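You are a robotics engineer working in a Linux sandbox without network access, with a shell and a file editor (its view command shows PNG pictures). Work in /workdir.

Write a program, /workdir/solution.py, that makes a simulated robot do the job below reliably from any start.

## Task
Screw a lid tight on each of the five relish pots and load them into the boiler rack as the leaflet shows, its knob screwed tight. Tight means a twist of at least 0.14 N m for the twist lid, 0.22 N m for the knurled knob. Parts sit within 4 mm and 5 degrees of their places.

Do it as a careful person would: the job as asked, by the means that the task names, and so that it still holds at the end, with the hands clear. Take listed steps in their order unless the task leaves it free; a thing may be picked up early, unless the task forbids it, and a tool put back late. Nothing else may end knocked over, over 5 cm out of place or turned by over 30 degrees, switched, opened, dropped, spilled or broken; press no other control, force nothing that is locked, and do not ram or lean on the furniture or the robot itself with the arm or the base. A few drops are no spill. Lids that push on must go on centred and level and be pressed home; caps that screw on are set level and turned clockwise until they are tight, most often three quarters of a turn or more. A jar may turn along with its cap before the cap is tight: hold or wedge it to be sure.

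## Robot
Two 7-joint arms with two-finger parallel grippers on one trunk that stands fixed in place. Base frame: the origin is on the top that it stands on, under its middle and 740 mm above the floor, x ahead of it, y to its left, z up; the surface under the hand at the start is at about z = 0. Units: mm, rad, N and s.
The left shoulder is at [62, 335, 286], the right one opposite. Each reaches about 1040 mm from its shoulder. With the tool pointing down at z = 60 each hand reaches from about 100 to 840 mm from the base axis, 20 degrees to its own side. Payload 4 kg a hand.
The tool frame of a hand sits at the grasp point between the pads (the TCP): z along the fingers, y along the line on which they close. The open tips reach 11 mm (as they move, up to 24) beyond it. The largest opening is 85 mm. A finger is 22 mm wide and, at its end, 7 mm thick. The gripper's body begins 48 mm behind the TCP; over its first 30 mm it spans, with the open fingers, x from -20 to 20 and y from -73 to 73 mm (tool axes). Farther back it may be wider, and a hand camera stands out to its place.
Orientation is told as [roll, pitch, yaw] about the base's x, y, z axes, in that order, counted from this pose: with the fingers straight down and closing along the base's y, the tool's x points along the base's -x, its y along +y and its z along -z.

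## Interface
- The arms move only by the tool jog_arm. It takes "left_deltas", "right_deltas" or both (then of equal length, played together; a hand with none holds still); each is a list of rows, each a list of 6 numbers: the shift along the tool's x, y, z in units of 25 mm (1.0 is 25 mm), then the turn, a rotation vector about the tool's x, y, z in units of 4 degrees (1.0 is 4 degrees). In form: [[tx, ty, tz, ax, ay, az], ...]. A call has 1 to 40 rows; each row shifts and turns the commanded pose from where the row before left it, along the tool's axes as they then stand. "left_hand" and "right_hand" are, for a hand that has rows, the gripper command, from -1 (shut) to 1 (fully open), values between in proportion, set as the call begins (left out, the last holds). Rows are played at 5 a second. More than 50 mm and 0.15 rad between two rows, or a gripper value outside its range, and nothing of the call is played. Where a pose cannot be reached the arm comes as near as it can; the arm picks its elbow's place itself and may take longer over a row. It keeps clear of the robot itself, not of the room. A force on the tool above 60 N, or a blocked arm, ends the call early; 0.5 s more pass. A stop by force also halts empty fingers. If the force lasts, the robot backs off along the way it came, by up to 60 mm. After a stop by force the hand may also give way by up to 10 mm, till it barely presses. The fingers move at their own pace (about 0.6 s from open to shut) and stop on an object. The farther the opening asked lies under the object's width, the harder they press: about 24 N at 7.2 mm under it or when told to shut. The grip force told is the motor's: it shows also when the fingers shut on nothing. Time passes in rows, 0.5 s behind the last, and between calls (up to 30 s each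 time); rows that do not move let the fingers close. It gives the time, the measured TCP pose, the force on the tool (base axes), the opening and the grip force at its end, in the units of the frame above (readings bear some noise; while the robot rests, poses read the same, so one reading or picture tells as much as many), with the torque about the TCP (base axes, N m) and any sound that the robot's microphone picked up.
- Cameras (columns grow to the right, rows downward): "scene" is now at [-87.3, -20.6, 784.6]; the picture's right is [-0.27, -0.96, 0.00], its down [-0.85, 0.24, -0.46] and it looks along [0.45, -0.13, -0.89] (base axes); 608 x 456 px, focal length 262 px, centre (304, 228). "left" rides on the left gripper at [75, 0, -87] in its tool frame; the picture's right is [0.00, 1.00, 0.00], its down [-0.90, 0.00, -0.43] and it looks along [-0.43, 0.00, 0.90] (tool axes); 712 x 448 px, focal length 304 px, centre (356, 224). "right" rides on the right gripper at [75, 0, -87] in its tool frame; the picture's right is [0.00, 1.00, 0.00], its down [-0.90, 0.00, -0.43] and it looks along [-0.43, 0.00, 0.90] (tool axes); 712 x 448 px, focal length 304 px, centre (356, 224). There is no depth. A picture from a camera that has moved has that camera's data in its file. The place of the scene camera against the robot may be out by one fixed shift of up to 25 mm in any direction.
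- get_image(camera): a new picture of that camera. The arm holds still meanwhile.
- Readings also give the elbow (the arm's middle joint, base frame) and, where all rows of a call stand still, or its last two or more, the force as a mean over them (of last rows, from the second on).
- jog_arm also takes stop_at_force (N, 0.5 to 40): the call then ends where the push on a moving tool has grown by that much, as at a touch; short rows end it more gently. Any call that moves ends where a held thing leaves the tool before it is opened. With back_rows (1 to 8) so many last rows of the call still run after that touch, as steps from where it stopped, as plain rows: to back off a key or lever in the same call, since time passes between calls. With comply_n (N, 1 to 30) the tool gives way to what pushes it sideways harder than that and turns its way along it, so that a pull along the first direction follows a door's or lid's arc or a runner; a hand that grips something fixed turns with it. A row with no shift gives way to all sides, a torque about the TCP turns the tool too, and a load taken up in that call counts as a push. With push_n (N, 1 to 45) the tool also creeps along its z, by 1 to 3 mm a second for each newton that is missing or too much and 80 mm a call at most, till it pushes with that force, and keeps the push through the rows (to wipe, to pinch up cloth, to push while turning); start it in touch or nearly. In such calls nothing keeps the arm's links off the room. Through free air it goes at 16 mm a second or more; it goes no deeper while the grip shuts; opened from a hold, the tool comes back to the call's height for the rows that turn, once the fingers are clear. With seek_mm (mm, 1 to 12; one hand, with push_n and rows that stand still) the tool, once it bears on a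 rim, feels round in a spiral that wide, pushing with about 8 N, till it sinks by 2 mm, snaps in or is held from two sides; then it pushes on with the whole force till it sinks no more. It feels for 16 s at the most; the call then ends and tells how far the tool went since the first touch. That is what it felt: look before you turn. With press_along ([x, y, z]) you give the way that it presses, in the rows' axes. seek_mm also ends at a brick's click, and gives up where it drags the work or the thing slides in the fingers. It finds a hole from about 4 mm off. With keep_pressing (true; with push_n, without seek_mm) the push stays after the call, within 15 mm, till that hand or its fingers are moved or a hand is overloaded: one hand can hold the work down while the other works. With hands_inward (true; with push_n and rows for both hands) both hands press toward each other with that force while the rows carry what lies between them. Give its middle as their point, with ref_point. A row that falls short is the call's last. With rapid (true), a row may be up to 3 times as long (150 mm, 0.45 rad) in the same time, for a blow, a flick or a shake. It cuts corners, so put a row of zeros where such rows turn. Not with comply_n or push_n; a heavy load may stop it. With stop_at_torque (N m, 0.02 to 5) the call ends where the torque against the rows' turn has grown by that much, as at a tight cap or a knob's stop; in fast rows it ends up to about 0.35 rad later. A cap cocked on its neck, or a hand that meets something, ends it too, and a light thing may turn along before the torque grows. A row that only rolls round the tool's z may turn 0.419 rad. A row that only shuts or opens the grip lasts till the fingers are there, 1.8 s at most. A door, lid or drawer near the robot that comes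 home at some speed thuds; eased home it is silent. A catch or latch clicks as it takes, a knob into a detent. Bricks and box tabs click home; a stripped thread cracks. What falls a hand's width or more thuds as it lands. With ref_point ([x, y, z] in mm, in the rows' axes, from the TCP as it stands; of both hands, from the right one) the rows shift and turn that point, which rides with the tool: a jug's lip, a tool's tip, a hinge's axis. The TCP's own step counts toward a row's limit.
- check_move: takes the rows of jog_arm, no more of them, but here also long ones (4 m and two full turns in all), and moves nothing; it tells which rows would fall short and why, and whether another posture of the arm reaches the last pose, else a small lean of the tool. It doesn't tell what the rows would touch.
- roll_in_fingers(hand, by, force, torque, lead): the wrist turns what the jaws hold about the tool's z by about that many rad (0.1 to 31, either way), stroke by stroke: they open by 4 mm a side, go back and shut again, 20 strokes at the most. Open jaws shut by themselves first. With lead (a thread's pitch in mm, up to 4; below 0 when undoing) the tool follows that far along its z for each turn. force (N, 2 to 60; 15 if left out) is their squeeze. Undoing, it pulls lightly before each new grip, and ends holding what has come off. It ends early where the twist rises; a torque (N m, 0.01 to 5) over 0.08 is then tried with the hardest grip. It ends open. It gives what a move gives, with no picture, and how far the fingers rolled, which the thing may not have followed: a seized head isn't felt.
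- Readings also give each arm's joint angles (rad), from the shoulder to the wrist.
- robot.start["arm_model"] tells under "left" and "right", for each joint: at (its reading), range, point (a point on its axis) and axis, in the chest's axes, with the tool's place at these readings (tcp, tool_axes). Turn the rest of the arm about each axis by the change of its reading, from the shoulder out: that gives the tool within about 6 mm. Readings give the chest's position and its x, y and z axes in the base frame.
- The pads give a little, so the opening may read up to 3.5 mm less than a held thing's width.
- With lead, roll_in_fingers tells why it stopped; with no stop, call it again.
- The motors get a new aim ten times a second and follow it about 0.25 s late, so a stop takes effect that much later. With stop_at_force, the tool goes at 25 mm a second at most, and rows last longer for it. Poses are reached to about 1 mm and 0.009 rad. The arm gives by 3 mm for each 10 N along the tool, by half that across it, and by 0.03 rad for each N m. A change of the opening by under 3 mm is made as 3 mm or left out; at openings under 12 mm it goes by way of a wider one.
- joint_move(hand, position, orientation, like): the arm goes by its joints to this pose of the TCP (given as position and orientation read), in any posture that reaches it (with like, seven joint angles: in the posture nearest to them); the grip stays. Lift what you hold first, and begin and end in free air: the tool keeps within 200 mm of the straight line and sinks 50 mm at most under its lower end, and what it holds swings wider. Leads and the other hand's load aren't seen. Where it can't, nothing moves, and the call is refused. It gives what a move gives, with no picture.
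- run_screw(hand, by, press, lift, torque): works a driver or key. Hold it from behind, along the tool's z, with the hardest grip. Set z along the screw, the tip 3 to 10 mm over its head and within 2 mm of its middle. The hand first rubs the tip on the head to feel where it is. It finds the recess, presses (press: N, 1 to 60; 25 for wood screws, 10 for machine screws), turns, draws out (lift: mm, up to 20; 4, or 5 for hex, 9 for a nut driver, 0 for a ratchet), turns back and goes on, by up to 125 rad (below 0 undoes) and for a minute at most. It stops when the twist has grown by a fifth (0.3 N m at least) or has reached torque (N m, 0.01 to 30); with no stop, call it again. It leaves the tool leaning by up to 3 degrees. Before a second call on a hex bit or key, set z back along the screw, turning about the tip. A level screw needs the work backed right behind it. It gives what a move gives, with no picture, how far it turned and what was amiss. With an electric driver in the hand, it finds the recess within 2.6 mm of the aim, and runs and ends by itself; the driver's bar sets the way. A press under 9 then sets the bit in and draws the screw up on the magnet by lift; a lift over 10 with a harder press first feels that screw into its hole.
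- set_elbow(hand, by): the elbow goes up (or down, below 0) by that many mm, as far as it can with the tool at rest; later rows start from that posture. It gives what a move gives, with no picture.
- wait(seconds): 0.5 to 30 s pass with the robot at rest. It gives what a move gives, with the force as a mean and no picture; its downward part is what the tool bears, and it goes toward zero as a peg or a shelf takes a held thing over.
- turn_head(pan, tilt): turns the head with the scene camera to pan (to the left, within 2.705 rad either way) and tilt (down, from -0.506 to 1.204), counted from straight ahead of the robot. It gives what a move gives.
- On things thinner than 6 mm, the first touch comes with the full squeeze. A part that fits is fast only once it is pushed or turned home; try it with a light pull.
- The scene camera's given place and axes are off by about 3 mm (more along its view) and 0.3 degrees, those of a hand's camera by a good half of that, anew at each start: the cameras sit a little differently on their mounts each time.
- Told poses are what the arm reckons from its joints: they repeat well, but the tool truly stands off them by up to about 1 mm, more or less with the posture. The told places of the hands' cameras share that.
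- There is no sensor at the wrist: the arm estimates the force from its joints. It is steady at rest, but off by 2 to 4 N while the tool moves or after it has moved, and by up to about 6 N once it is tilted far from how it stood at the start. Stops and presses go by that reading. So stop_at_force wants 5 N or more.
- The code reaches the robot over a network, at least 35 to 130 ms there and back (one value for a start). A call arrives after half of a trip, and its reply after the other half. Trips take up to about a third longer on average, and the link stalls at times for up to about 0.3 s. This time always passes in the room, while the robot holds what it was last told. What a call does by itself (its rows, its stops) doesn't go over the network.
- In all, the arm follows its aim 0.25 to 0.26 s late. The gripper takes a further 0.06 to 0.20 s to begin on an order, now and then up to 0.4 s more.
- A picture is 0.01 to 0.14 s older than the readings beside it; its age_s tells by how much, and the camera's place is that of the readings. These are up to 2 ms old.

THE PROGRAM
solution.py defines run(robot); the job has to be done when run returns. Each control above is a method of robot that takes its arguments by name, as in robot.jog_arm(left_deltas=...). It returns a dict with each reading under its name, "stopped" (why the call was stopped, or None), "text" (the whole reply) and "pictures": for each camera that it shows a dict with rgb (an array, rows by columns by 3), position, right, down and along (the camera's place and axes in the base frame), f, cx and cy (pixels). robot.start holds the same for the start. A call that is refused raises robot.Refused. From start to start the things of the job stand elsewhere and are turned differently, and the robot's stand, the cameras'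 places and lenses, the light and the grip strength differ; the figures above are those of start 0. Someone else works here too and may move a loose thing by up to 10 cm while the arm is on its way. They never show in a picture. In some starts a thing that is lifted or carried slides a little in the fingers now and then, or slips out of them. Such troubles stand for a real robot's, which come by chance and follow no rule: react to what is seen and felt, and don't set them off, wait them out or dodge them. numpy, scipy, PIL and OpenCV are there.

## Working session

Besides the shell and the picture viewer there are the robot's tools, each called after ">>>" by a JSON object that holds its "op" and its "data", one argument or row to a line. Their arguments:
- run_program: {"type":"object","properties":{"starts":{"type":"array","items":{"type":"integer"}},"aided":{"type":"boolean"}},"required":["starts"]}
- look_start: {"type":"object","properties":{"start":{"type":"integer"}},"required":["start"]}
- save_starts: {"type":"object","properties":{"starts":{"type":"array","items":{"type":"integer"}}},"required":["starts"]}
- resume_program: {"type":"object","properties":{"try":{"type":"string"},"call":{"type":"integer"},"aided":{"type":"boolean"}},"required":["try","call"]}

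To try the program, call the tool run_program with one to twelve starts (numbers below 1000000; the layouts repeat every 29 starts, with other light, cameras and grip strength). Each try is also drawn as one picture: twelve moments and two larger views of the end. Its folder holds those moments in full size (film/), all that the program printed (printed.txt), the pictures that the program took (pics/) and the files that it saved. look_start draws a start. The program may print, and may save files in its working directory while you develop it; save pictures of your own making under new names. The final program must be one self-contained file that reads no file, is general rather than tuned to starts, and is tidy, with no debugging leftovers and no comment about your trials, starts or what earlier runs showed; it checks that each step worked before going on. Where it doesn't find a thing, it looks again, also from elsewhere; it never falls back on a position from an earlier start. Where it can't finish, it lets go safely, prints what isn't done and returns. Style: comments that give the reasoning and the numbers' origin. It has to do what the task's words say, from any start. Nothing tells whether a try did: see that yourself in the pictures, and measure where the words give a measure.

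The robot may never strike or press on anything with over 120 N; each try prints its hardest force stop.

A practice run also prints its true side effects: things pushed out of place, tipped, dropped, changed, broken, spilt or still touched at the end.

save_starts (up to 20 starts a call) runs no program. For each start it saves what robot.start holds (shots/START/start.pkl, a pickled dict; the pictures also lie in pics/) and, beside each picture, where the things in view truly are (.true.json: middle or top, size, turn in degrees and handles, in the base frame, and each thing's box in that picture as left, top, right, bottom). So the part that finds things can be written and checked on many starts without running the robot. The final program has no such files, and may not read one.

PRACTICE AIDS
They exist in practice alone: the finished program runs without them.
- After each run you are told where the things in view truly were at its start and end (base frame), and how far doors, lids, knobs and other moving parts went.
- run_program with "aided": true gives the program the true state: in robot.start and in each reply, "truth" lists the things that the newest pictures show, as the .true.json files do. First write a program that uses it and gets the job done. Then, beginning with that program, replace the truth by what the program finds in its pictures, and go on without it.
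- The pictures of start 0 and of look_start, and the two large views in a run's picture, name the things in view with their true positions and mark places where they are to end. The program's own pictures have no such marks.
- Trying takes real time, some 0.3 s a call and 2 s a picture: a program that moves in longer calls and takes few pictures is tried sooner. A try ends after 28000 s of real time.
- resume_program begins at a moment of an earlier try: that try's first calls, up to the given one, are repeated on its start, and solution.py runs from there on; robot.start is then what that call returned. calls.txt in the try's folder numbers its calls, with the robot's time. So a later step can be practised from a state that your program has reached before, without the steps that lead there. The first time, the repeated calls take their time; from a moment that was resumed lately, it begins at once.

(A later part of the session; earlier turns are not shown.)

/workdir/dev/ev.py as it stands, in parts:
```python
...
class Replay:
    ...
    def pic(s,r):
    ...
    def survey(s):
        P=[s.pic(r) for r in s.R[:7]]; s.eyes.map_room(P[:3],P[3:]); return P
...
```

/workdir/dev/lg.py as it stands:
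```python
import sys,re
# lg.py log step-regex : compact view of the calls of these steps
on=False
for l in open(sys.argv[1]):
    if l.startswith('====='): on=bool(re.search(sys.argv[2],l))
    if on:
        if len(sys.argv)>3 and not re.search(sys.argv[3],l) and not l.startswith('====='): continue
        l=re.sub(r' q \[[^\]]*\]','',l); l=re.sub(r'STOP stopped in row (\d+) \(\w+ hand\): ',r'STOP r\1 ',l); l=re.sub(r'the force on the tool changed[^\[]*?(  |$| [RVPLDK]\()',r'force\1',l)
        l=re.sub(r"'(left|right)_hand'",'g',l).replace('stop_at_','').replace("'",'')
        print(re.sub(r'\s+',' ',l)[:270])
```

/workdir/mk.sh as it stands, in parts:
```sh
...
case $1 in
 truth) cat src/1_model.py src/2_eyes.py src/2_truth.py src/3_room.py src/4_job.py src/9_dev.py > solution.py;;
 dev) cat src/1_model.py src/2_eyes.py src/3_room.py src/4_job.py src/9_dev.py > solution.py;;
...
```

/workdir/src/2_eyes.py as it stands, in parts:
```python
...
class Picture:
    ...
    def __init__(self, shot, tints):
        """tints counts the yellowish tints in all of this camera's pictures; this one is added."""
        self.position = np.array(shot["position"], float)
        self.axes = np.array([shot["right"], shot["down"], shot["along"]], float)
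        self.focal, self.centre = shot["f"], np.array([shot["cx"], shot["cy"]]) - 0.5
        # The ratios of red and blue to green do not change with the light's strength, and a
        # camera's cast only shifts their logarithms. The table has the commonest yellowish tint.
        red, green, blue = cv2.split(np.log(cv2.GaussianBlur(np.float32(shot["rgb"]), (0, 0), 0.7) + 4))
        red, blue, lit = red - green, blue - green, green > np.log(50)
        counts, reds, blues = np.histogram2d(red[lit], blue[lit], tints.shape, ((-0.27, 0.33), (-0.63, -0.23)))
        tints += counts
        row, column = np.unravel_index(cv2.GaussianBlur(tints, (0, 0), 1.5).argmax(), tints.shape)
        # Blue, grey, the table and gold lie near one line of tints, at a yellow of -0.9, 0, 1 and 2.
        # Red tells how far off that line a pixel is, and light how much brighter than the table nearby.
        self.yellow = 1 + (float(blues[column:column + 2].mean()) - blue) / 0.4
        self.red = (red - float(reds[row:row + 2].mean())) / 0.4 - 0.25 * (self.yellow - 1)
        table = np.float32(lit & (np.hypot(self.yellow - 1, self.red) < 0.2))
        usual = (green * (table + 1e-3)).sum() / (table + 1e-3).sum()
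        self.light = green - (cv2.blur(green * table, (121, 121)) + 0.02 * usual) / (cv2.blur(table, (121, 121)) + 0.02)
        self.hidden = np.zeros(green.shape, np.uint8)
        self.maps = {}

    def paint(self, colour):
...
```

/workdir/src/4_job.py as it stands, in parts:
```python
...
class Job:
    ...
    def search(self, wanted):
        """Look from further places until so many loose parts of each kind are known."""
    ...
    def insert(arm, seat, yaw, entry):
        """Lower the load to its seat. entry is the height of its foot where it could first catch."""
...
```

```bash
cd /workdir && grep -E "PUSH|rel -?[0-9]+\.0|push_n|wait" runs/010_start27/printed.txt | sed -E 's/\[-?0\.[0-9]+, -?0\.[0-9]+, -?[0-9.]+\] F/F/' | cut -c1-130 | grep -v "^ *wait" | head -64; echo -----; cut -c1-200 runs/019_start15/printed.txt | tail -22; echo ----;  grep -B3 -A8 "push_n=25" runs/016_start27/solution.py | cut -c1-160 | head -30; cut -c1-160 runs/016_start27/printed.txt | tail -12
```

```text
      lid [219.0, -19.0, 69.0] 138.0 0 pot [219.0, -19.0, 38.0] -140.0 rel -82.0
      lid [219.0, -19.0, 69.0] 138.0 0 pot [219.0, -19.0, 38.0] -140.0 rel -82.0
PUSH 10
   rel 0 0 {'push_n': 10} 176.6 [220.2, -19.2, 85.1] F [-0.4, -3.1, 7.8] T [0.31, 0.27, 0.12] w 52.4 42.0  []
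   rel 0 15 {'push_n': 10} 178.2 [220.4, -17.4, 85.2] F [-2.4, -1.6, 9.6] T [0.3, -0.19, 0.28] w 52.4 41.8  []
      lid [219.0, -17.0, 69.0] 124.0 0 pot [219.0, -17.0, 38.0] -155.0 rel -81.0
   rel 0 15 {'push_n': 10} 179.8 [220.1, -17.6, 85.1] F [-1.5, -1.5, 11.5] T [0.07, -0.05, 0.21] w 52.4 41.7  []
      lid [219.0, -18.0, 69.0] 109.0 0 pot [219.0, -18.0, 38.0] -169.0 rel -82.0
      lid [219.0, -18.0, 69.0] 109.0 0 pot [219.0, -18.0, 38.0] -169.0 rel -82.0
      lid [219.0, -18.0, 69.0] 109.0 0 pot [219.0, -18.0, 38.0] -170.0 rel -81.0
PUSH 15
   rel 0 0 {'push_n': 15} 191.5 [220.4, -17.7, 85.9] F [-1.0, -0.5, 13.9] T [-0.03, -0.05, 0.12] w 52.4 41.8  []
   rel 0 15 {'push_n': 15} 193.1 [219.7, -17.2, 85.5] F [-1.2, -0.6, 13.3] T [-0.04, -0.02, 0.39] w 52.4 42.1  []
      lid [218.0, -17.0, 69.0] 95.0 0 pot [218.0, -17.0, 38.0] -178.0 rel -87.0
   rel 0 15 {'push_n': 15} 194.8 [219.4, -16.0, 85.4] F [-0.8, -0.4, 16.7] T [0.1, -0.03, 0.45] w 52.4 41.8  []
      lid [218.0, -16.0, 69.0] 80.0 0 pot [218.0, -16.0, 38.0] 167.0 rel -87.0
      lid [219.0, -16.0, 69.0] 80.0 0 pot [219.0, -16.0, 38.0] 167.0 rel -87.0
      lid [218.0, -16.0, 69.0] 80.0 0 pot [218.0, -16.0, 38.0] 167.0 rel -87.0
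PUSH 20
   rel 0 0 {'push_n': 20} 206.6 [220.6, -17.9, 84.9] F [-0.6, -3.1, 19.5] T [0.01, 0.13, 0.24] w 51.9 41.9  []
   rel 0 15 {'push_n': 20} 208.2 [220.6, -16.3, 83.9] F [-0.9, -0.5, 18.7] T [0.46, 0.18, 0.45] w 51.9 41.7  []
      lid [218.0, -14.0, 69.0] 65.0 0 pot [218.0, -14.0, 38.0] 152.0 rel -87.0
   rel 0 15 {'push_n': 20} 209.9 [220.3, -16.1, 83.2] F [-1.5, -0.1, 22.6] T [0.08, 0.12, 0.58] w 51.9 41.8  []
      lid [219.0, -13.0, 69.0] 51.0 0 pot [219.0, -13.0, 38.0] 138.0 rel -87.0
      lid [219.0, -13.0, 69.0] 50.0 0 pot [219.0, -13.0, 38.0] 137.0 rel -87.0
      lid [218.0, -15.0, 69.0] 50.0 0 pot [218.0, -15.0, 38.0] 137.0 rel -87.0
PUSH 25
   rel 0 0 {'push_n': 25} 222.2 [220.8, -17.4, 79.9] F [-0.6, 0.1, 21.5] T [0.24, -0.09, 0.14] w 51.9 39.7  []
   rel 0 15 {'push_n': 25} 223.8 [220.1, -17.4, 74.9] F [-0.8, -2.6, 22.6] T [0.33, 0.05, 0.63] w 51.7 39.0  []
      lid [217.0, -14.0, 69.0] 43.0 0 pot [217.0, -14.0, 38.0] 130.0 rel -87.0
   rel 0 15 {'push_n': 25} 225.5 [219.1, -15.6, 75.0] F [-3.3, 3.3, 23.7] T [-0.58, 0.02, 1.24] w 51.7 40.0  []
      lid [217.0, -12.0, 69.0] 30.0 1 pot [217.0, -13.0, 38.0] 117.0 rel -87.0
      lid [217.0, -12.0, 69.0] 30.0 1 pot [217.0, -13.0, 38.0] 117.0 rel -87.0
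      lid [217.0, -13.0, 69.0] 30.0 0 pot [217.0, -13.0, 38.0] 117.0 rel -87.0
PUSH 30
   rel 0 0 {'push_n': 30} 237.1 [220.5, -16.9, 75.9] F [0.3, -1.5, 22.6] T [0.2, -0.01, 0.23] w 51.7 40.7  []
   rel 0 15 {'push_n': 30} 238.8 [219.9, -17.2, 74.7] F [-0.1, -2.7, 30.1] T [0.04, 0.07, 0.73] w 51.7 40.9  []
      lid [217.0, -14.0, 69.0] 20.0 0 pot [217.0, -14.0, 38.0] 107.0 rel -87.0
   rel 0 15 {'push_n': 30} 240.4 [219.0, -15.2, 74.7] F [-1.6, -0.1, 30.2] T [-0.23, 0.27, 1.4] w 51.7 40.9  []
      lid [217.0, -12.0, 69.0] 7.0 0 pot [217.0, -12.0, 38.0] 94.0 rel -87.0
      lid [217.0, -12.0, 69.0] 7.0 0 pot [217.0, -12.0, 38.0] 94.0 rel -87.0
      lid [217.0, -12.0, 69.0] 7.0 0 pot [217.0, -12.0, 38.0] 94.0 rel -87.0
PUSH 40
   rel 0 0 {'push_n': 40} 252.8 [220.3, -15.6, 75.1] F [-0.1, -3.1, 40.7] T [0.04, 0.27, 0.17] w 51.7 39.8  []
   rel 0 15 {'push_n': 40} 254.4 [219.8, -16.2, 74.3] F [0.1, -4.3, 41.7] T [-0.1, -0.04, 0.72] w 51.7 41.0  []
      lid [218.0, -14.0, 68.0] -3.0 0 pot [218.0, -14.0, 38.0] 85.0 rel -88.0
   rel 0 15 {'push_n': 40} 256.1 [218.7, -15.1, 74.5] F [-2.2, 0.3, 37.7] T [-0.09, 0.01, 1.08] w 51.7 41.1  []
      lid [217.0, -12.0, 69.0] -16.0 0 pot [217.0, -12.0, 38.0] 71.0 rel -87.0
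      lid [217.0, -12.0, 69.0] -17.0 0 pot [217.0, -12.0, 38.0] 70.0 rel -87.0
      lid [217.0, -13.0, 69.0] -16.0 0 pot [217.0, -13.0, 38.0] 71.0 rel -87.0
-----
press [285.1 131.1  96.8] [-0.7  1.3 24.1] -0.04 33.2 -38 rack(300,80,0 y-90) ider(298,86,4 y-163)  pot(284,133,4 y152)  lid(284,133,63 y-126)
0 [285.2 131.3  96.8] [ 0.5  2.3 22.7] 0.13 32.8 -42 rack(300,80,0 y-90) ider(298,86,4 y-163)  pot(284,133,4 y152)  lid(284,133,63 y-129)
1 [285.9 130.7  96.6] [-0.6  0.4 24.9] 0.12 33.2 -46 rack(300,80,0 y-90) ider(298,86,4 y-163)  pot(284,133,4 y152)  lid(284,133,63 y-130)
2 [285.9 130.2  96.6] [-0.2  0.4 23.8] 0.18 33.2 -50 rack(300,80,0 y-90) ider(298,86,4 y-163)  pot(284,133,4 y151)  lid(284,133,63 y-132)
3 [285.6 129.5  96.3] [-1.  -0.8 24.8] 0.06 33.6 -54 rack(300,80,0 y-90) ider(299,86,4 y-163)  pot(284,133,4 y151)  lid(284,133,63 y-133)
4 [286.  129.4  96.1] [ 0.1 -0.3 24.6] 0.13 34.0 -58 rack(300,80,0 y-90) ider(299,86,4 y-163)  pot(284,133,4 y151)  lid(284,133,63 y-133)
5 [286.  129.8  95.2] [ 1.6  0.2 16.7] 0.05 34.0 -62 rack(300,80,0 y-90) ider(299,86,4 y-163)  pot(284,133,4 y151)  lid(284,133,63 y-133)
6 [286.2 130.   91.5] [ 0.7  0.1 18.3] -0.01 39.2 -66 rack(300,80,0 y-90) ider(299,86,4 y-163)  pot(284,133,4 y151)  lid(284,133,63 y-133)
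7 [285.8 130.   89.5] [ 0.1  0.  19.7] -0.02 39.2 -70 rack(300,80,0 y-90) ider(299,86,4 y-163)  pot(284,133,4 y151)  lid(284,133,63 y-133)
8 [285.9 130.2  88.3] [-0.1  0.1 22.2] 0.03 39.6 -74 rack(300,80,0 y-90) ider(299,86,4 y-163)  pot(284,133,4 y150)  lid(284,133,63 y-134)
9 [285.8 129.9  87.5] [-0.9  1.2 24.9] 0.17 40.8 -78 rack(300,80,0 y-90) ider(299,86,4 y-163)  pot(284,133,4 y150)  lid(284,133,63 y-135)
10 [285.7 130.   87.3] [-1.   0.7 25.8] 0.13 41.2 -82 rack(300,80,0 y-90) ider(299,86,4 y-163)  pot(284,133,4 y150)  lid(284,133,63 y-135)
11 [285.7 130.   87.1] [-1.5 -0.1 25.9] 0.09 41.2 -86 rack(300,80,0 y-90) ider(299,86,4 y-163)  pot(284,133,4 y150)  lid(284,133,63 y-136)
12 [285.7 129.9  87.3] [-0.7  1.5 26.3] 0.02 41.2 -90 rack(300,80,0 y-90) ider(299,86,4 y-163)  pot(284,133,4 y150)  lid(284,133,63 y-137)
13 [285.7 130.1  87.4] [-0.3 -0.3 24.7] -0.05 40.8 -94 rack(300,80,0 y-90) ider(299,86,4 y-163)  pot(284,133,4 y149)  lid(284,133,63 y-138)
back [285.7 129.9  87.7] [ 0.3  1.1 25. ] -0.14 40.4 -88 rack(300,80,0 y-90) ider(299,86,4 y-163)  pot(284,133,4 y150)  lid(284,133,63 y-137)
up [284.7 132.4 101.3] [0.2 0.5 0.4] -0.04 33.6 -88 rack(300,80,0 y-90) ider(299,86,4 y-163)  pot(284,133,4 y150)  lid(284,133,63 y-137)
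----
            arm.go(over.level(top + 5), within=0.8)
            arm.feel(over.level(top - 4))
            arm.press(25)
            tight = arm.spin(radians(70), radians(3), push_n=25, stop_at_torque=0.17)
            if tight:
                arm.spin(radians(12), radians(3), push_n=25)
            arm.play([[0, 0, -0.3, 0, 0, 0]] * 3)
            if tight:
                return arm.go(arm.pose.level(150))
        raise Trouble("a lid does not get tight")

    def set_disc(self):
        def serves(arm, lean):
            return self.reaches(arm, DISC, self.rack.foot + UP * POST_TOP, [arm.azimuth(self.rack.foot)], lean)
table (np.float64(-40.0), np.float64(-640.0)) (np.float64(840.0), np.float64(590.0)) Leaflet(front=array([542.23385118, -23.30337852,   0.        ]), back=array
pot 3: no clear way for the right arm
pot 3: no clear way for the right arm
pot 3: no clear way for the right arm
pot 3: no clear way for the right arm
pot 3: no clear way for the right arm
Not done: pot 3, pot 4, pot 5, lid 1, lid 2, lid 3, lid 4, lid 5, the clamp disc, the knob
```

```bash
cd /workdir && for s in 0 2 10 11 16 27; do f=runs/024_start$s/log.txt; echo "== $s $(grep 'end call' $f) seeks $(grep -c seek_mm $f) checks $(grep -c ' CHECK ' $f) refused $(grep -c REFUSED $f) grip $(grep -o ' w 5[0-9.]* [0-9.]*' $f | awk '{print $3}' | sort -n | tail -1)"; grep seek_mm $f | sed -E 's/ q \[[^]]*\]//' | cut -c1-250; grep "LOAD" $f | grep -v "slid \[0.0, 0.0, 0.0\]" | cut -c1-150; grep "MEAS" $f | awk '/True/' | sed -E 's/.*MEAS (.*) True like ([0-9.]+).*/\2 \1/' | sort -n | head -4 | tr '\n' ';'; echo;  grep "RACK" $f | sed -E 's/.*\[([0-9.-]+), ([0-9.-]+)\] moved.*/\1/' | sort -n | head -3 | tr '\n' ' '; echo; done; cat dev/lidrel.py
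```

```text
== 0 ===== end call 701 real 2767 cpu 44 seeks 1 checks 0 refused 0 grip 24.4
461 844.8 l  set_lid/insert/press dz0 a0 {'push_n': 8, 'seek_mm': 3} [340.2, -196.7, 87.5] F [-2.4, -2.9, 7.9] Tz -0.14 w 52.4 23.4  ['the left tool went since the first touch: [0.6, 1.8, -7.1]'] P(339,-196,4 y73 t0) L(339,-196,66 y-148 t1)
    LOAD lid True slid [-2.3, -4.3, -2.2] err [-0.6, -3.3, -1.4] yaw -137.0 tilt 1.0
0.88 divider;0.91 closed pot;1.06 pot;1.11 pot;
0.25 0.28 0.35 
== 2 ===== end call 562 real 2268 cpu 37 seeks 1 checks 0 refused 0 grip 37.3
498 901.0 l  set_knob/insert/press dz0 a0 {'push_n': 8, 'seek_mm': 3} [530.0, 49.3, 138.7] F [1.8, 0.1, 0.8] Tz 0.03 w 35.1 36.5 STOP stopped in row 5 (left hand): it sank and bears again, or is held from two sides; the commanded pose is now th ['the
    LOAD closed pot True slid [-0.1, 3.0, -0.9] err [-0.1, 0.6, -1.2] yaw -135.0 tilt 1.0
1.35 pot;1.50 pot;1.51 pot;1.54 pot;
0.3 0.31 0.39 
== 10 ===== end call 624 real 2399 cpu 49 seeks 0 checks 0 refused 0 grip 34.5
    LOAD divider True slid [0.2, 0.1, -6.4] err [-1.9, 0.2, -2.2] yaw -88.0 tilt 0.0
1.39 pot;1.42 pot;1.59 knob;1.59 pot;
0.29 0.29 0.42 
== 11 ===== end call 789 real 2899 cpu 64 seeks 1 checks 0 refused 0 grip 20.6
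694 1227.0 l  set_disc/insert/press dz0 a0 {'push_n': 8, 'seek_mm': 3} [265.3, -98.8, 104.4] F [0.2, -1.6, -0.8] Tz 0.08 w 26.6 20.1 STOP stopped in row 5 (left hand): it sank and bears again, or is held from two sides; the commanded pose is now th [
    LOAD lid True slid [-1.5, 0.2, 5.6] err [-0.4, -0.7, -0.9] yaw -155.0 tilt 1.0
0.95 pot;1.02 pot;1.06 pot;1.19 pot;
0.26 0.26 0.36 
== 16 ===== end call 600 real 2416 cpu 41 seeks 0 checks 0 refused 0 grip 43.2
    LOAD closed pot True slid [0.2, -4.5, -6.0] err [-1.0, -6.6, -6.0] yaw -110.0 tilt 1.0
    LOAD closed pot True slid [3.6, 4.6, 6.0] err [-0.7, 0.1, -0.1] yaw -128.0 tilt 1.0
0.91 pot;1.05 pot;1.06 pot;1.07 pot;
0.25 0.26 0.31 
== 27 ===== end call 766 real 2068 cpu 94 seeks 1 checks 0 refused 0 grip 42.7
352 685.7 l  set_lid/insert/press dz0 a0 {'push_n': 8, 'seek_mm': 3} [316.6, -56.3, 90.0] F [2.9, -0.1, 10.2] Tz 0.04 w 51.7 41.6  ['the left tool went since the first touch: [-0.6, -0.5, -3.7]'] P(315,-57,4 y-145 t0) L(315,-57,66 y24 t0)
1.36 pot;1.39 pot;1.49 pot;1.49 pot;
0.39 0.41 0.41 
import sys,re
for f in sys.argv[1:]:
    print(f); cur=None
    for l in open(f):
        if l.startswith('====='):
            if 'setting lid' in l or 'disc' in l:
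                if cur: print('  ',' '.join(cur[1]))
                cur=[None,[]]
            if 'disc' in l: break
        if cur is None: continue
        p=re.search(r'P\((-?\d+),(-?\d+),\d+ y(-?\d+) t(\d+)',l); q=re.search(r'L\((-?\d+),(-?\d+),(6\d|2\d\d) y(-?\d+)',l)
        if 'twist_lid/grip' in l: cur.append(prevT)
        m=re.search(r' Tz (\S+)',l)
        if m: prevT=float(m[1])
        if p and q:
            rel=int(p[3])-int(q[4])
            if cur[0] is None: cur[0]=rel; cur[1].append('g'+re.search(r' w \S+ (\S+)',l)[1])
            if 'set_lid/spin' in l: cur[1].append('%d |'%((rel-cur[0])%360))
            if 'twist_lid/spin' in l: cur[1].append('%d:%.2f'%((rel-cur[0])%360,cur[2]-float(re.search(r'other \[.*?\] (\S+)',l)[1])))
            if 'put_back/insert/feel' in l: cur[1].append('| tilt %s'%p[4])
            if 'put_back/leave/let' in l: cur[1].append('end %d'%((rel-cur[0])%360))
```

```bash
cd /workdir && sed -i "s/if 'setting lid' in l or 'disc' in l:/if 'setting the lids' in l or 'disc' in l or 'end call' in l:/; s#put_back/insert/feel#seat_pot/insert/feel#; s#put_back/leave/let#seat_pot/leave/let#" dev/lidrel.py && python dev/lidrel.py runs/024_start{0,2,10,11,16,27}/log.txt | cut -c1-260; python dev/lg.py runs/024_start11/log.txt "knob" "press|spin|feel|grip" | cut -c1-170 | (head -14; echo ...; tail -9)
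```

```text
runs/024_start0/log.txt
   g23.2 163 | 174:0.11 177:0.02 179:0.09 179:0.08 179:0.41 | tilt 1 end 180
   g23.8 155 | 167:-0.03 170:0.06 173:0.33 176:0.19 179:0.14 180:0.27 180:0.54 | tilt 0 end 180 180:0.28 180:0.26 180:0.21 180:0.18 181:0.49 | tilt 0 end 180
   g23.4 159 | 170:0.01 173:-0.14 176:-0.18 179:-0.16 182:0.03 185:0.04 188:0.17 194:0.13 200:0.02 206:0.28 212:0.23 218:0.32 217:0.04 226:0.49 226:0.37 226:0.21 226:0.19 227:0.51 | tilt 0 end 226
   g23.4 153 | 164:-0.02 167:-0.03 170:0.00 173:0.08 172:-0.15 173:0.14 173:0.33 173:0.35 173:0.03 172:-0.12 172:0.43 | tilt 1 end 173
   g23.6 159 | 170:0.36 173:0.13 176:0.24 179:0.24 180:0.77 | tilt 0 end 179
runs/024_start2/log.txt
   g36.8 158 | 169:0.17 172:0.21 176:0.21 178:0.23 180:0.76 | tilt 0 end 180
   g37.1 156 | 167:-0.02 170:0.13 173:0.39 176:0.25 179:0.07 180:0.53 | tilt 0 end 180
   g36.8 158 | 170:0.40 173:0.37 176:0.38 178:0.41 180:0.43 | tilt 2 end 181
   g36.8 153 | 166:0.09 168:0.12 171:0.15 174:0.18 177:0.18 180:0.28 183:0.31 186:0.63 | tilt 0 end 186
   g36.4 156 | 167:0.09 170:0.10 173:0.09 176:0.12 179:0.11 180:0.29 181:0.41 | tilt 1 end 180
runs/024_start10/log.txt
   g33.4 162 | 173:-0.01 176:-0.04 179:-0.05 181:0.02 180:0.16 181:0.53 | tilt 1 end 181
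   g32.6 160 | 171:0.21 174:0.26 177:0.24 180:0.17 180:0.43 | tilt 0 end 180
   g33.4 161 | 173:0.16 176:0.19 179:0.19 181:0.20 181:0.33 180:0.25 181:0.41 | tilt 1 end 181
   g33.9 159 | 170:0.10 173:0.14 176:0.07 179:0.08 181:0.60 | tilt 0 end 180
   g33.8 159 | 170:0.26 173:0.15 176:0.19 179:0.13 180:0.56 | tilt 1 end 180
runs/024_start11/log.txt
   g19.7 162 | 173:0.33 176:0.38 179:0.38 181:0.38 180:0.59 | tilt 0 end 180
   g19.5 164 | 175:0.23 178:0.22 181:0.23 180:0.59 181:0.22 181:0.19 181:0.21 180:0.13 180:0.46 | tilt 0 end 180
   g19.6 170 | 181:0.17 184:0.21 186:0.22 189:0.13 192:0.30 194:0.29 194:0.20 194:0.18 194:0.06 194:-0.16 194:0.23 194:0.27 194:-0.13 194:0.10 194:0.01 194:0.10 194:0.06 193:0.06 194:0.22 194:0.30 194:0.39 | tilt 0 end 194
   g19.6 160 | 170:0.26 172:0.25 172:0.08 175:0.23 178:0.30 180:0.34 180:0.53 | tilt 0 end 180
   g19.1 158 | 170:0.14 173:0.22 176:0.21 179:0.35 179:0.64 | tilt 0 end 179
runs/024_start16/log.txt
   g42.5 161 | 173:0.15 176:0.19 179:0.27 181:0.31 184:0.25 187:0.29 188:0.40 | tilt 0 end 188
   g41.3 158 | 170:-0.01 173:0.03 176:0.13 179:0.06 180:0.62 | tilt 1 end 180
   g43.1 157 | 168:0.23 171:0.19 174:0.05 177:0.08 180:0.11 180:0.72 | tilt 0 end 179
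   g42.8 160 | 171:0.26 174:0.32 177:0.33 179:0.42 179:0.91 | tilt 0 end 179
   g42.3 163 | 173:0.22 176:0.10 179:0.14 180:0.69 | tilt 0 end 180
runs/024_start27/log.txt
   g41.5 157 | 169:0.05 172:0.05 175:0.10 178:0.11 179:0.64 | tilt 0 end 179
   g41.7 157 | 170:0.00 173:0.10 176:0.21 179:0.22 181:0.51 | tilt 1 end 181
   g41.7 161 | 172:0.11 175:0.13 178:0.27 179:0.64 180:0.81 | tilt 1 end 179
   g41.6 153 |
===== setting the knob call 698 real 2340 cpu 62 
707 1247.4 r set_knob/fetch/pick/take_hold/feel dz32 a-0 {force: 7} [335.8, -519.2, 37.9] F [-0.5, 1.7, 0.4] Tz 0.16 w 52.5 0.0 K(336,-519,0 y78 t0) 
708 1248.6 r set_knob/fetch/pick/take_hold/grip dz0 a0 {g: -1.0} [335.6, -519.4, 37.8] F [-0.7, 1.8, 0.8] Tz 0.17 w 35.9 20.0 K(336,-519,0 y78 t0) 
714 1262.8 r set_knob/insert/feel dz12 a0 {force: 7} [265.2, -98.1, 138.3] F [0.4, 2.2, 0.5] Tz 0.14 w 35.9 19.8 STOP r7 force R(265,-98,0 y-89 t0) V(262,-92,4 y-160 t0) 
715 1264.4 r set_knob/press dz0 a0 {push_n: 5} [265.2, -98.1, 138.3] F [1.7, 1.0, 5.0] Tz 0.14 w 35.9 19.9 R(265,-98,0 y-89 t0) V(262,-92,4 y-160 t0) D(265,-98,75 y-153 t
716 1270.8 r set_knob/spin dz0 a225 {push_n: 5} [264.8, -97.8, 137.4] F [-1.2, 1.9, 6.0] Tz 0.25 w 35.9 19.1 R(265,-98,0 y-89 t0) V(262,-92,4 y-160 t0) D(265,-98,75 y-153
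718 1272.8 r set_knob/feel dz-7 a-0 {force: 7} [264.8, -97.7, 137.4] F [-0.3, 1.3, 0.0] Tz 0.21 w 35.9 19.2 STOP r2 force R(265,-98,0 y-89 t0) V(262,-92,4 y-160 t0) D(265
719 1274.0 r set_knob/let_go/grip dz0 a0 {g: 0.13} [264.8, -97.7, 137.3] F [-0.5, 0.9, 0.1] Tz 0.21 w 48.5 0.0 R(265,-98,0 y-89 t0) V(262,-92,4 y-160 t0) D(265,-98,75 y-1
===== tightening the knob call 719 real 2444 cpu 64 
720 1277.4 r tighten_knob/spin dz0 a-225 [265.2, -98.4, 137.8] F [0.0, 1.1, -1.3] Tz 0.09 w 48.5 0.0 R(265,-98,0 y-89 t0) V(262,-92,4 y-160 t0) D(265,-98,75 y-153 t0) K(2
723 1283.5 r tighten_knob/grip dz0 a0 {g: -1.0} [265.3, -98.1, 138.5] F [0.0, 1.6, -0.7] Tz -0.06 w 35.9 19.7 R(265,-98,0 y-89 t0) V(262,-92,4 y-160 t0) D(265,-98,75 y-15
724 1289.7 r tighten_knob/spin dz0 a225 {torque: 0.3} [264.4, -98.1, 138.0] F [0.3, 1.4, 1.1] Tz 0.07 w 35.9 19.7 STOP r15 the torque grew by the amount asked; the comman
725 1291.1 r tighten_knob/spin dz0 a5 [264.4, -98.0, 138.0] F [0.2, 0.2, 1.2] Tz 0.19 w 35.9 19.6 R(265,-98,0 y-89 t0) V(262,-92,4 y-160 t0) D(265,-98,75 y-153 t0) K(265,
726 1292.4 r tighten_knob/grip dz0 a0 {g: 0.13} [264.4, -98.0, 137.9] F [0.2, 0.4, 1.1] Tz 0.16 w 47.7 0.1 R(265,-98,0 y-89 t0) V(262,-92,4 y-160 t0) D(265,-98,75 y-153 t
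...
775 1428.8 r tighten_knob/spin dz0 a-225 [265.9, -97.4, 131.7] F [-0.7, 1.5, 0.3] Tz 0.09 w 48.5 0.0 R(265,-97,0 y-89 t0) V(262,-92,4 y-161 t0) D(265,-97,75 y-153 t0) K(2
778 1434.6 r tighten_knob/grip dz0 a0 {g: -1.0} [265.0, -97.7, 131.2] F [0.2, 1.6, 0.7] Tz 0.01 w 35.9 19.5 R(265,-97,0 y-89 t0) V(262,-92,4 y-161 t0) D(265,-97,75 y-153 
779 1435.8 r tighten_knob/spin dz0 a225 {torque: 0.3} [264.8, -97.6, 130.9] F [-0.8, 0.7, -0.3] Tz -0.14 w 35.5 18.9 STOP r3 the torque grew by the amount asked; the comm
780 1437.2 r tighten_knob/spin dz0 a5 [264.9, -97.7, 130.9] F [0.6, -0.4, 0.3] Tz 0.31 w 35.1 18.5 R(265,-97,0 y-89 t0) V(262,-92,4 y-161 t0) D(265,-97,75 y-153 t0) K(265
781 1438.5 r tighten_knob/grip dz0 a0 {g: 0.13} [264.9, -97.7, 130.9] F [0.0, 0.4, 0.1] Tz -0.02 w 48.1 0.0 R(265,-97,0 y-89 t0) V(262,-92,4 y-161 t0) D(265,-97,75 y-153 
783 1441.1 r tighten_knob/grip dz0 a0 {g: -1.0} [264.9, -97.7, 130.9] F [0.1, 0.4, 0.2] Tz -0.02 w 35.1 20.0 R(265,-97,0 y-89 t0) V(262,-92,4 y-161 t0) D(265,-97,75 y-153
784 1442.0 r tighten_knob/spin dz0 a208 {torque: 0.3} [265.1, -97.9, 130.8] F [0.6, 0.6, 2.0] Tz -0.17 w 35.1 19.8 STOP r2 the torque grew by the amount asked; the comman
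785 1443.4 r tighten_knob/spin dz0 a5 [264.9, -97.7, 130.8] F [1.3, -0.5, 1.7] Tz 0.53 w 35.1 19.6 R(265,-97,0 y-89 t0) V(262,-92,4 y-161 t0) D(265,-97,75 y-153 t0) K(265
786 1444.7 r tighten_knob/grip dz0 a0 {g: 0.13} [264.9, -97.7, 130.8] F [0.9, -0.6, 1.5] Tz 0.05 w 48.1 0.1 R(265,-97,0 y-89 t0) V(262,-92,4 y-161 t0) D(265,-97,75 y-153 Traceback (most recent call last):
  File "/workdir/dev/lidrel.py", line 17, in <module>
    if cur[0] is None: cur[0]=rel; cur[1].append('g'+re.search(r' w \S+ (\S+)',l)[1])
                                                     ~~~~~~~~~~~~~~~~~~~~~~~~~~~~^^^
TypeError: 'NoneType' object is not subscriptable
```

```bash
cd /workdir && cat > dev/knob.py <<'EOF'
import sys,re
for f in sys.argv[1:]:
    out=[]; prev=None; tot=0; ly=None; on=False
    for l in open(f):
        if 'set_knob/press' in l: on=True
        if not on: continue
        k=re.search(r'K\(-?\d+,-?\d+,(\d+) y(-?\d+)',l); t=re.search(r' Tz (\S+)',l)
        if k and ('spin' in l or ly is None):
            y=int(k[2])
            if ly is not None: d=(ly-y+40)%360-40; tot+=d
            ly=y
        if t:
            if 'tighten_knob/grip' in l and '-1.0}' not in l: out.append('%d:%.2f'%(tot,prev-float(t[1])))
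            prev=float(t[1])
    print(f.split('/')[1],' '.join(out))
EOF
python dev/knob.py runs/024_start{0,2,10,11,16}/log.txt
python - <<'EOF'
import sys; sys.path.insert(0,'dev')
from ev import *
P=Replay('024_start0'); P.survey()
r=[r for r in P.R if r['n']==279][0]; p=P.pic(r)
print(p.rgb[200,330:390:4].tolist()); print(p.rgb[200,450:470:8].tolist())
g=np.uint8(np.clip(p.paint('gold'),0,1)*255); 
a=np.hstack([cv2.cvtColor(np.ascontiguousarray(p.rgb),cv2.COLOR_RGB2BGR)[60:260,200:500],*[cv2.cvtColor(np.uint8(np.clip(m,0,255)),cv2.COLOR_GRAY2BGR)[60:260,200:500] for m in (g,p.yellow*100,128+p.light*300)]])
cv2.imwrite('v/a.png',cv2.resize(a,None,fx=1.5,fy=1.5))
EOF
```

```text
024_start0 450:0.32 675:-0.01 900:-0.15 1126:-0.11 1351:0.03 1518:-0.03 1711:-0.03 1935:-0.10 2160:0.17 2176:0.60
024_start2 450:0.01 675:-0.02 900:-0.02 1126:0.13 1351:0.10 1576:-0.02 1802:0.08 2027:-0.10 2171:0.42
024_start10 450:0.01 675:0.07 900:0.00 1125:-0.08 1350:-0.12 1575:-0.09 1800:0.01 2025:0.01 2174:0.59
024_start11 370:0.03 585:0.09 810:0.04 1035:0.01 1260:0.06 1485:-0.04 1710:-0.09 1935:0.01 2160:0.18 2167:0.33 2171:0.48
024_start16 450:0.05 675:0.00 900:0.04 1126:0.03 1351:0.06 1576:-0.01 1780:-0.02 1981:0.06 2175:0.63
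[[253, 211, 95], [255, 227, 107], [255, 255, 139], [254, 253, 173], [255, 255, 213], [255, 255, 243], [255, 254, 255], [255, 255, 255], [254, 254, 254], [255, 255, 250], [255, 255, 220], [255, 255, 177], [255, 253, 138], [255, 227, 108], [250, 229, 139]]
[[255, 223, 160], [255, 224, 160], [255, 223, 158]]
```

View /workdir/v/a.png

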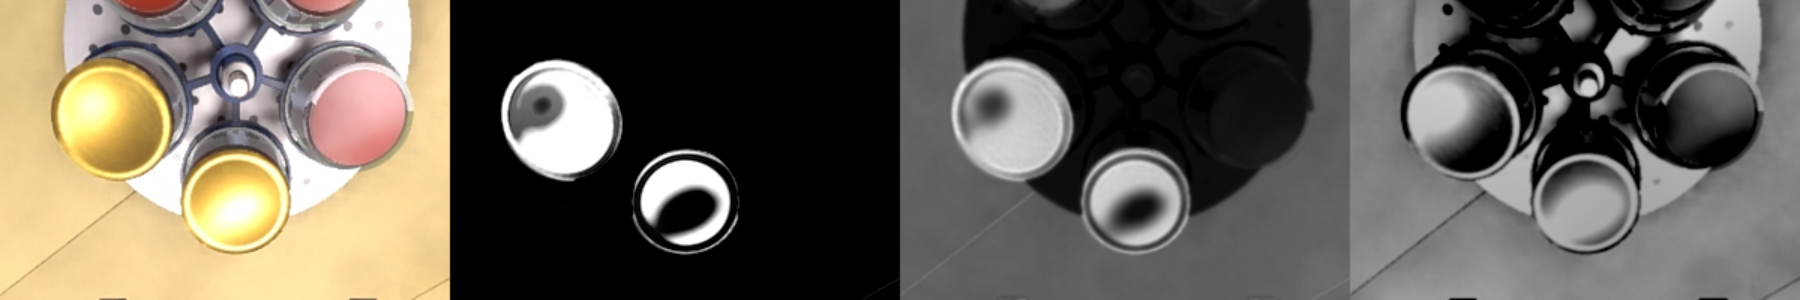

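```bash
cd /workdir && python - <<'EOF'
p='src/2_eyes.py'; s=open(p).read()
s=s.replace("""        self.hidden = np.zeros(green.shape, np.uint8)
""","""        self.light[green > np.log(250)] *= 3   # what is clipped is brighter than it shows
        self.hidden = np.zeros(green.shape, np.uint8)
""")
open(p,'w').write(s)
EOF
sed -n 40,60p dev/ev.py; cat dev/hv.py; grep -B1 "slid \[-2.3, -4.3" runs/024_start0/log.txt | cut -c1-80; grep -B1 "slid \[0.2, -4.5\|slid \[3.6, 4.6" runs/024_start16/log.txt | cut -c1-80;  grep -B1 "slid \[0.2, 0.1, -6.4" runs/024_start10/log.txt | cut -c1-80; grep -B1 "slid \[-0.1, 3.0" runs/024_start2/log.txt | cut -c1-80
```

```text
        for arm in s.arms:
            rs=[r for r in s.R if r['cam']==arm.name and r['who'].endswith('true_up')][-2:]
            for r in s.R:
                if r['cam']==arm.name and r['who'].endswith('begin'): s.pic(r)
            if len(rs)==2:
                t=[t for t in true_things(rs[0]['truth']) if t.kind is RACK][0]; s.eyes.calibrate(arm,[s.pic(r) for r in rs],t)
    def all_truth(s,n=12):
        th={}
        for r in s.R[:n]:
            for t in true_things(r['truth']): th[t.kind.name,tuple(t.foot.round())]=t
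        return list(th.values())
    def true_leaflet(s):
        leaf=[t for r in s.R[:7] for t in r['truth'] if t['name']=='leaflet' and np.hypot(*t['centre'][:2])<750 and t['centre'][0]>300][0]
        a=radians(leaf['yaw'])+pi/2; return Leaflet(np.array([*leaf['centre'][:2],0])-96*heading(a),a)
import sys; sys.path.insert(0,'dev')
from ev import *
warnings.simplefilter('ignore')
ims=[]; XS={}
def pts(p,rims,foot,angle):
    out=[]
    for rim in rims:
        P=complex(*foot[:2])+rim.points*np.exp(1j*angle); N=rim.normals*np.exp(1j*angle)
        facing=((complex(*p.position[:2])-P)*N.conj()).real>0
        out.append(p.project(np.column_stack([P.real,P.imag,foot[2]+np.where(facing,rim.bottom,rim.top)])))
    return np.vstack(out)
for a in sys.argv[1:]:
    run,n=a.split(':'); run=run.replace('_','_start')
    if run not in XS: XS[run]=Replay(run); XS[run].calib()
    X=XS[run]; r=[r for r in X.R if r['n']==int(n)][0]; p=X.pic(r); arm=X.arm; k=arm.load.thing.kind
    rims=getattr(S,'HELD',{}).get(k,OUTLINES[k][0])
    m=np.where(p.hidden,.3,p.paint(rims[0].colour)); m=np.dstack([np.uint8(np.clip(m,0,1.3)*190)]*3)
    for im in(p.rgb[...,::-1].copy(),m):
        im=cv2.resize(im[160:420,246:466],None,fx=1.45,fy=1.45,interpolation=cv2.INTER_CUBIC)
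        for q in pts(p,rims,arm.load_foot(),arm.pose.yaw+arm.load.angle): cv2.circle(im,tuple(np.int32((q+.5-[246,160])*1.45)),1,(0,255,0),-1)
        ims.append(im)
cv2.imwrite('v/a.png',vis.tile(ims,6))
172 PIC left set_lid/bring/look_at_rack/look
    LOAD lid True slid [-2.3, -4.3, -2.2] err [-0.6, -3.3, -1.4] yaw -137.0 tilt
252 PIC left tighten_lid/look
    LOAD closed pot True slid [0.2, -4.5, -6.0] err [-1.0, -6.6, -6.0] yaw -110.
--
274 PIC left seat_pot/bring/look_at_rack/look
    LOAD closed pot True slid [3.6, 4.6, 6.0] err [-0.7, 0.1, -0.1] yaw -128.0 t
97 PIC right set_divider/bring/look_at_rack/look
    LOAD divider True slid [0.2, 0.1, -6.4] err [-1.9, 0.2, -2.2] yaw -88.0 tilt
309 PIC left tighten_lid/look
    LOAD closed pot True slid [-0.1, 3.0, -0.9] err [-0.1, 0.6, -1.2] yaw -135.0
```

```bash
cd /workdir && OMP_NUM_THREADS=1 python dev/hv.py 024_0:172 024_16:252 024_16:274 024_10:97 024_2:309 024_16:194 2>&1 | tail -3
```

```text
    X=XS[run]; r=[r for r in X.R if r['n']==int(n)][0]; p=X.pic(r); arm=X.arm; k=arm.load.thing.kind
                 ~~~~~~~~~~~~~~~~~~~~~~~~~~~~~~~~~~^^^
IndexError: list index out of range
```

```bash
cd /workdir && n=$(grep "PIC.*tighten_lid/look" runs/024_start16/log.txt | head -1 | cut -d' ' -f1); OMP_NUM_THREADS=1 python dev/hv.py 024_0:172 024_16:252 024_16:274 024_10:97 024_2:309 024_16:$n 2>&1 | tail -3
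```

```text
(no output)
```

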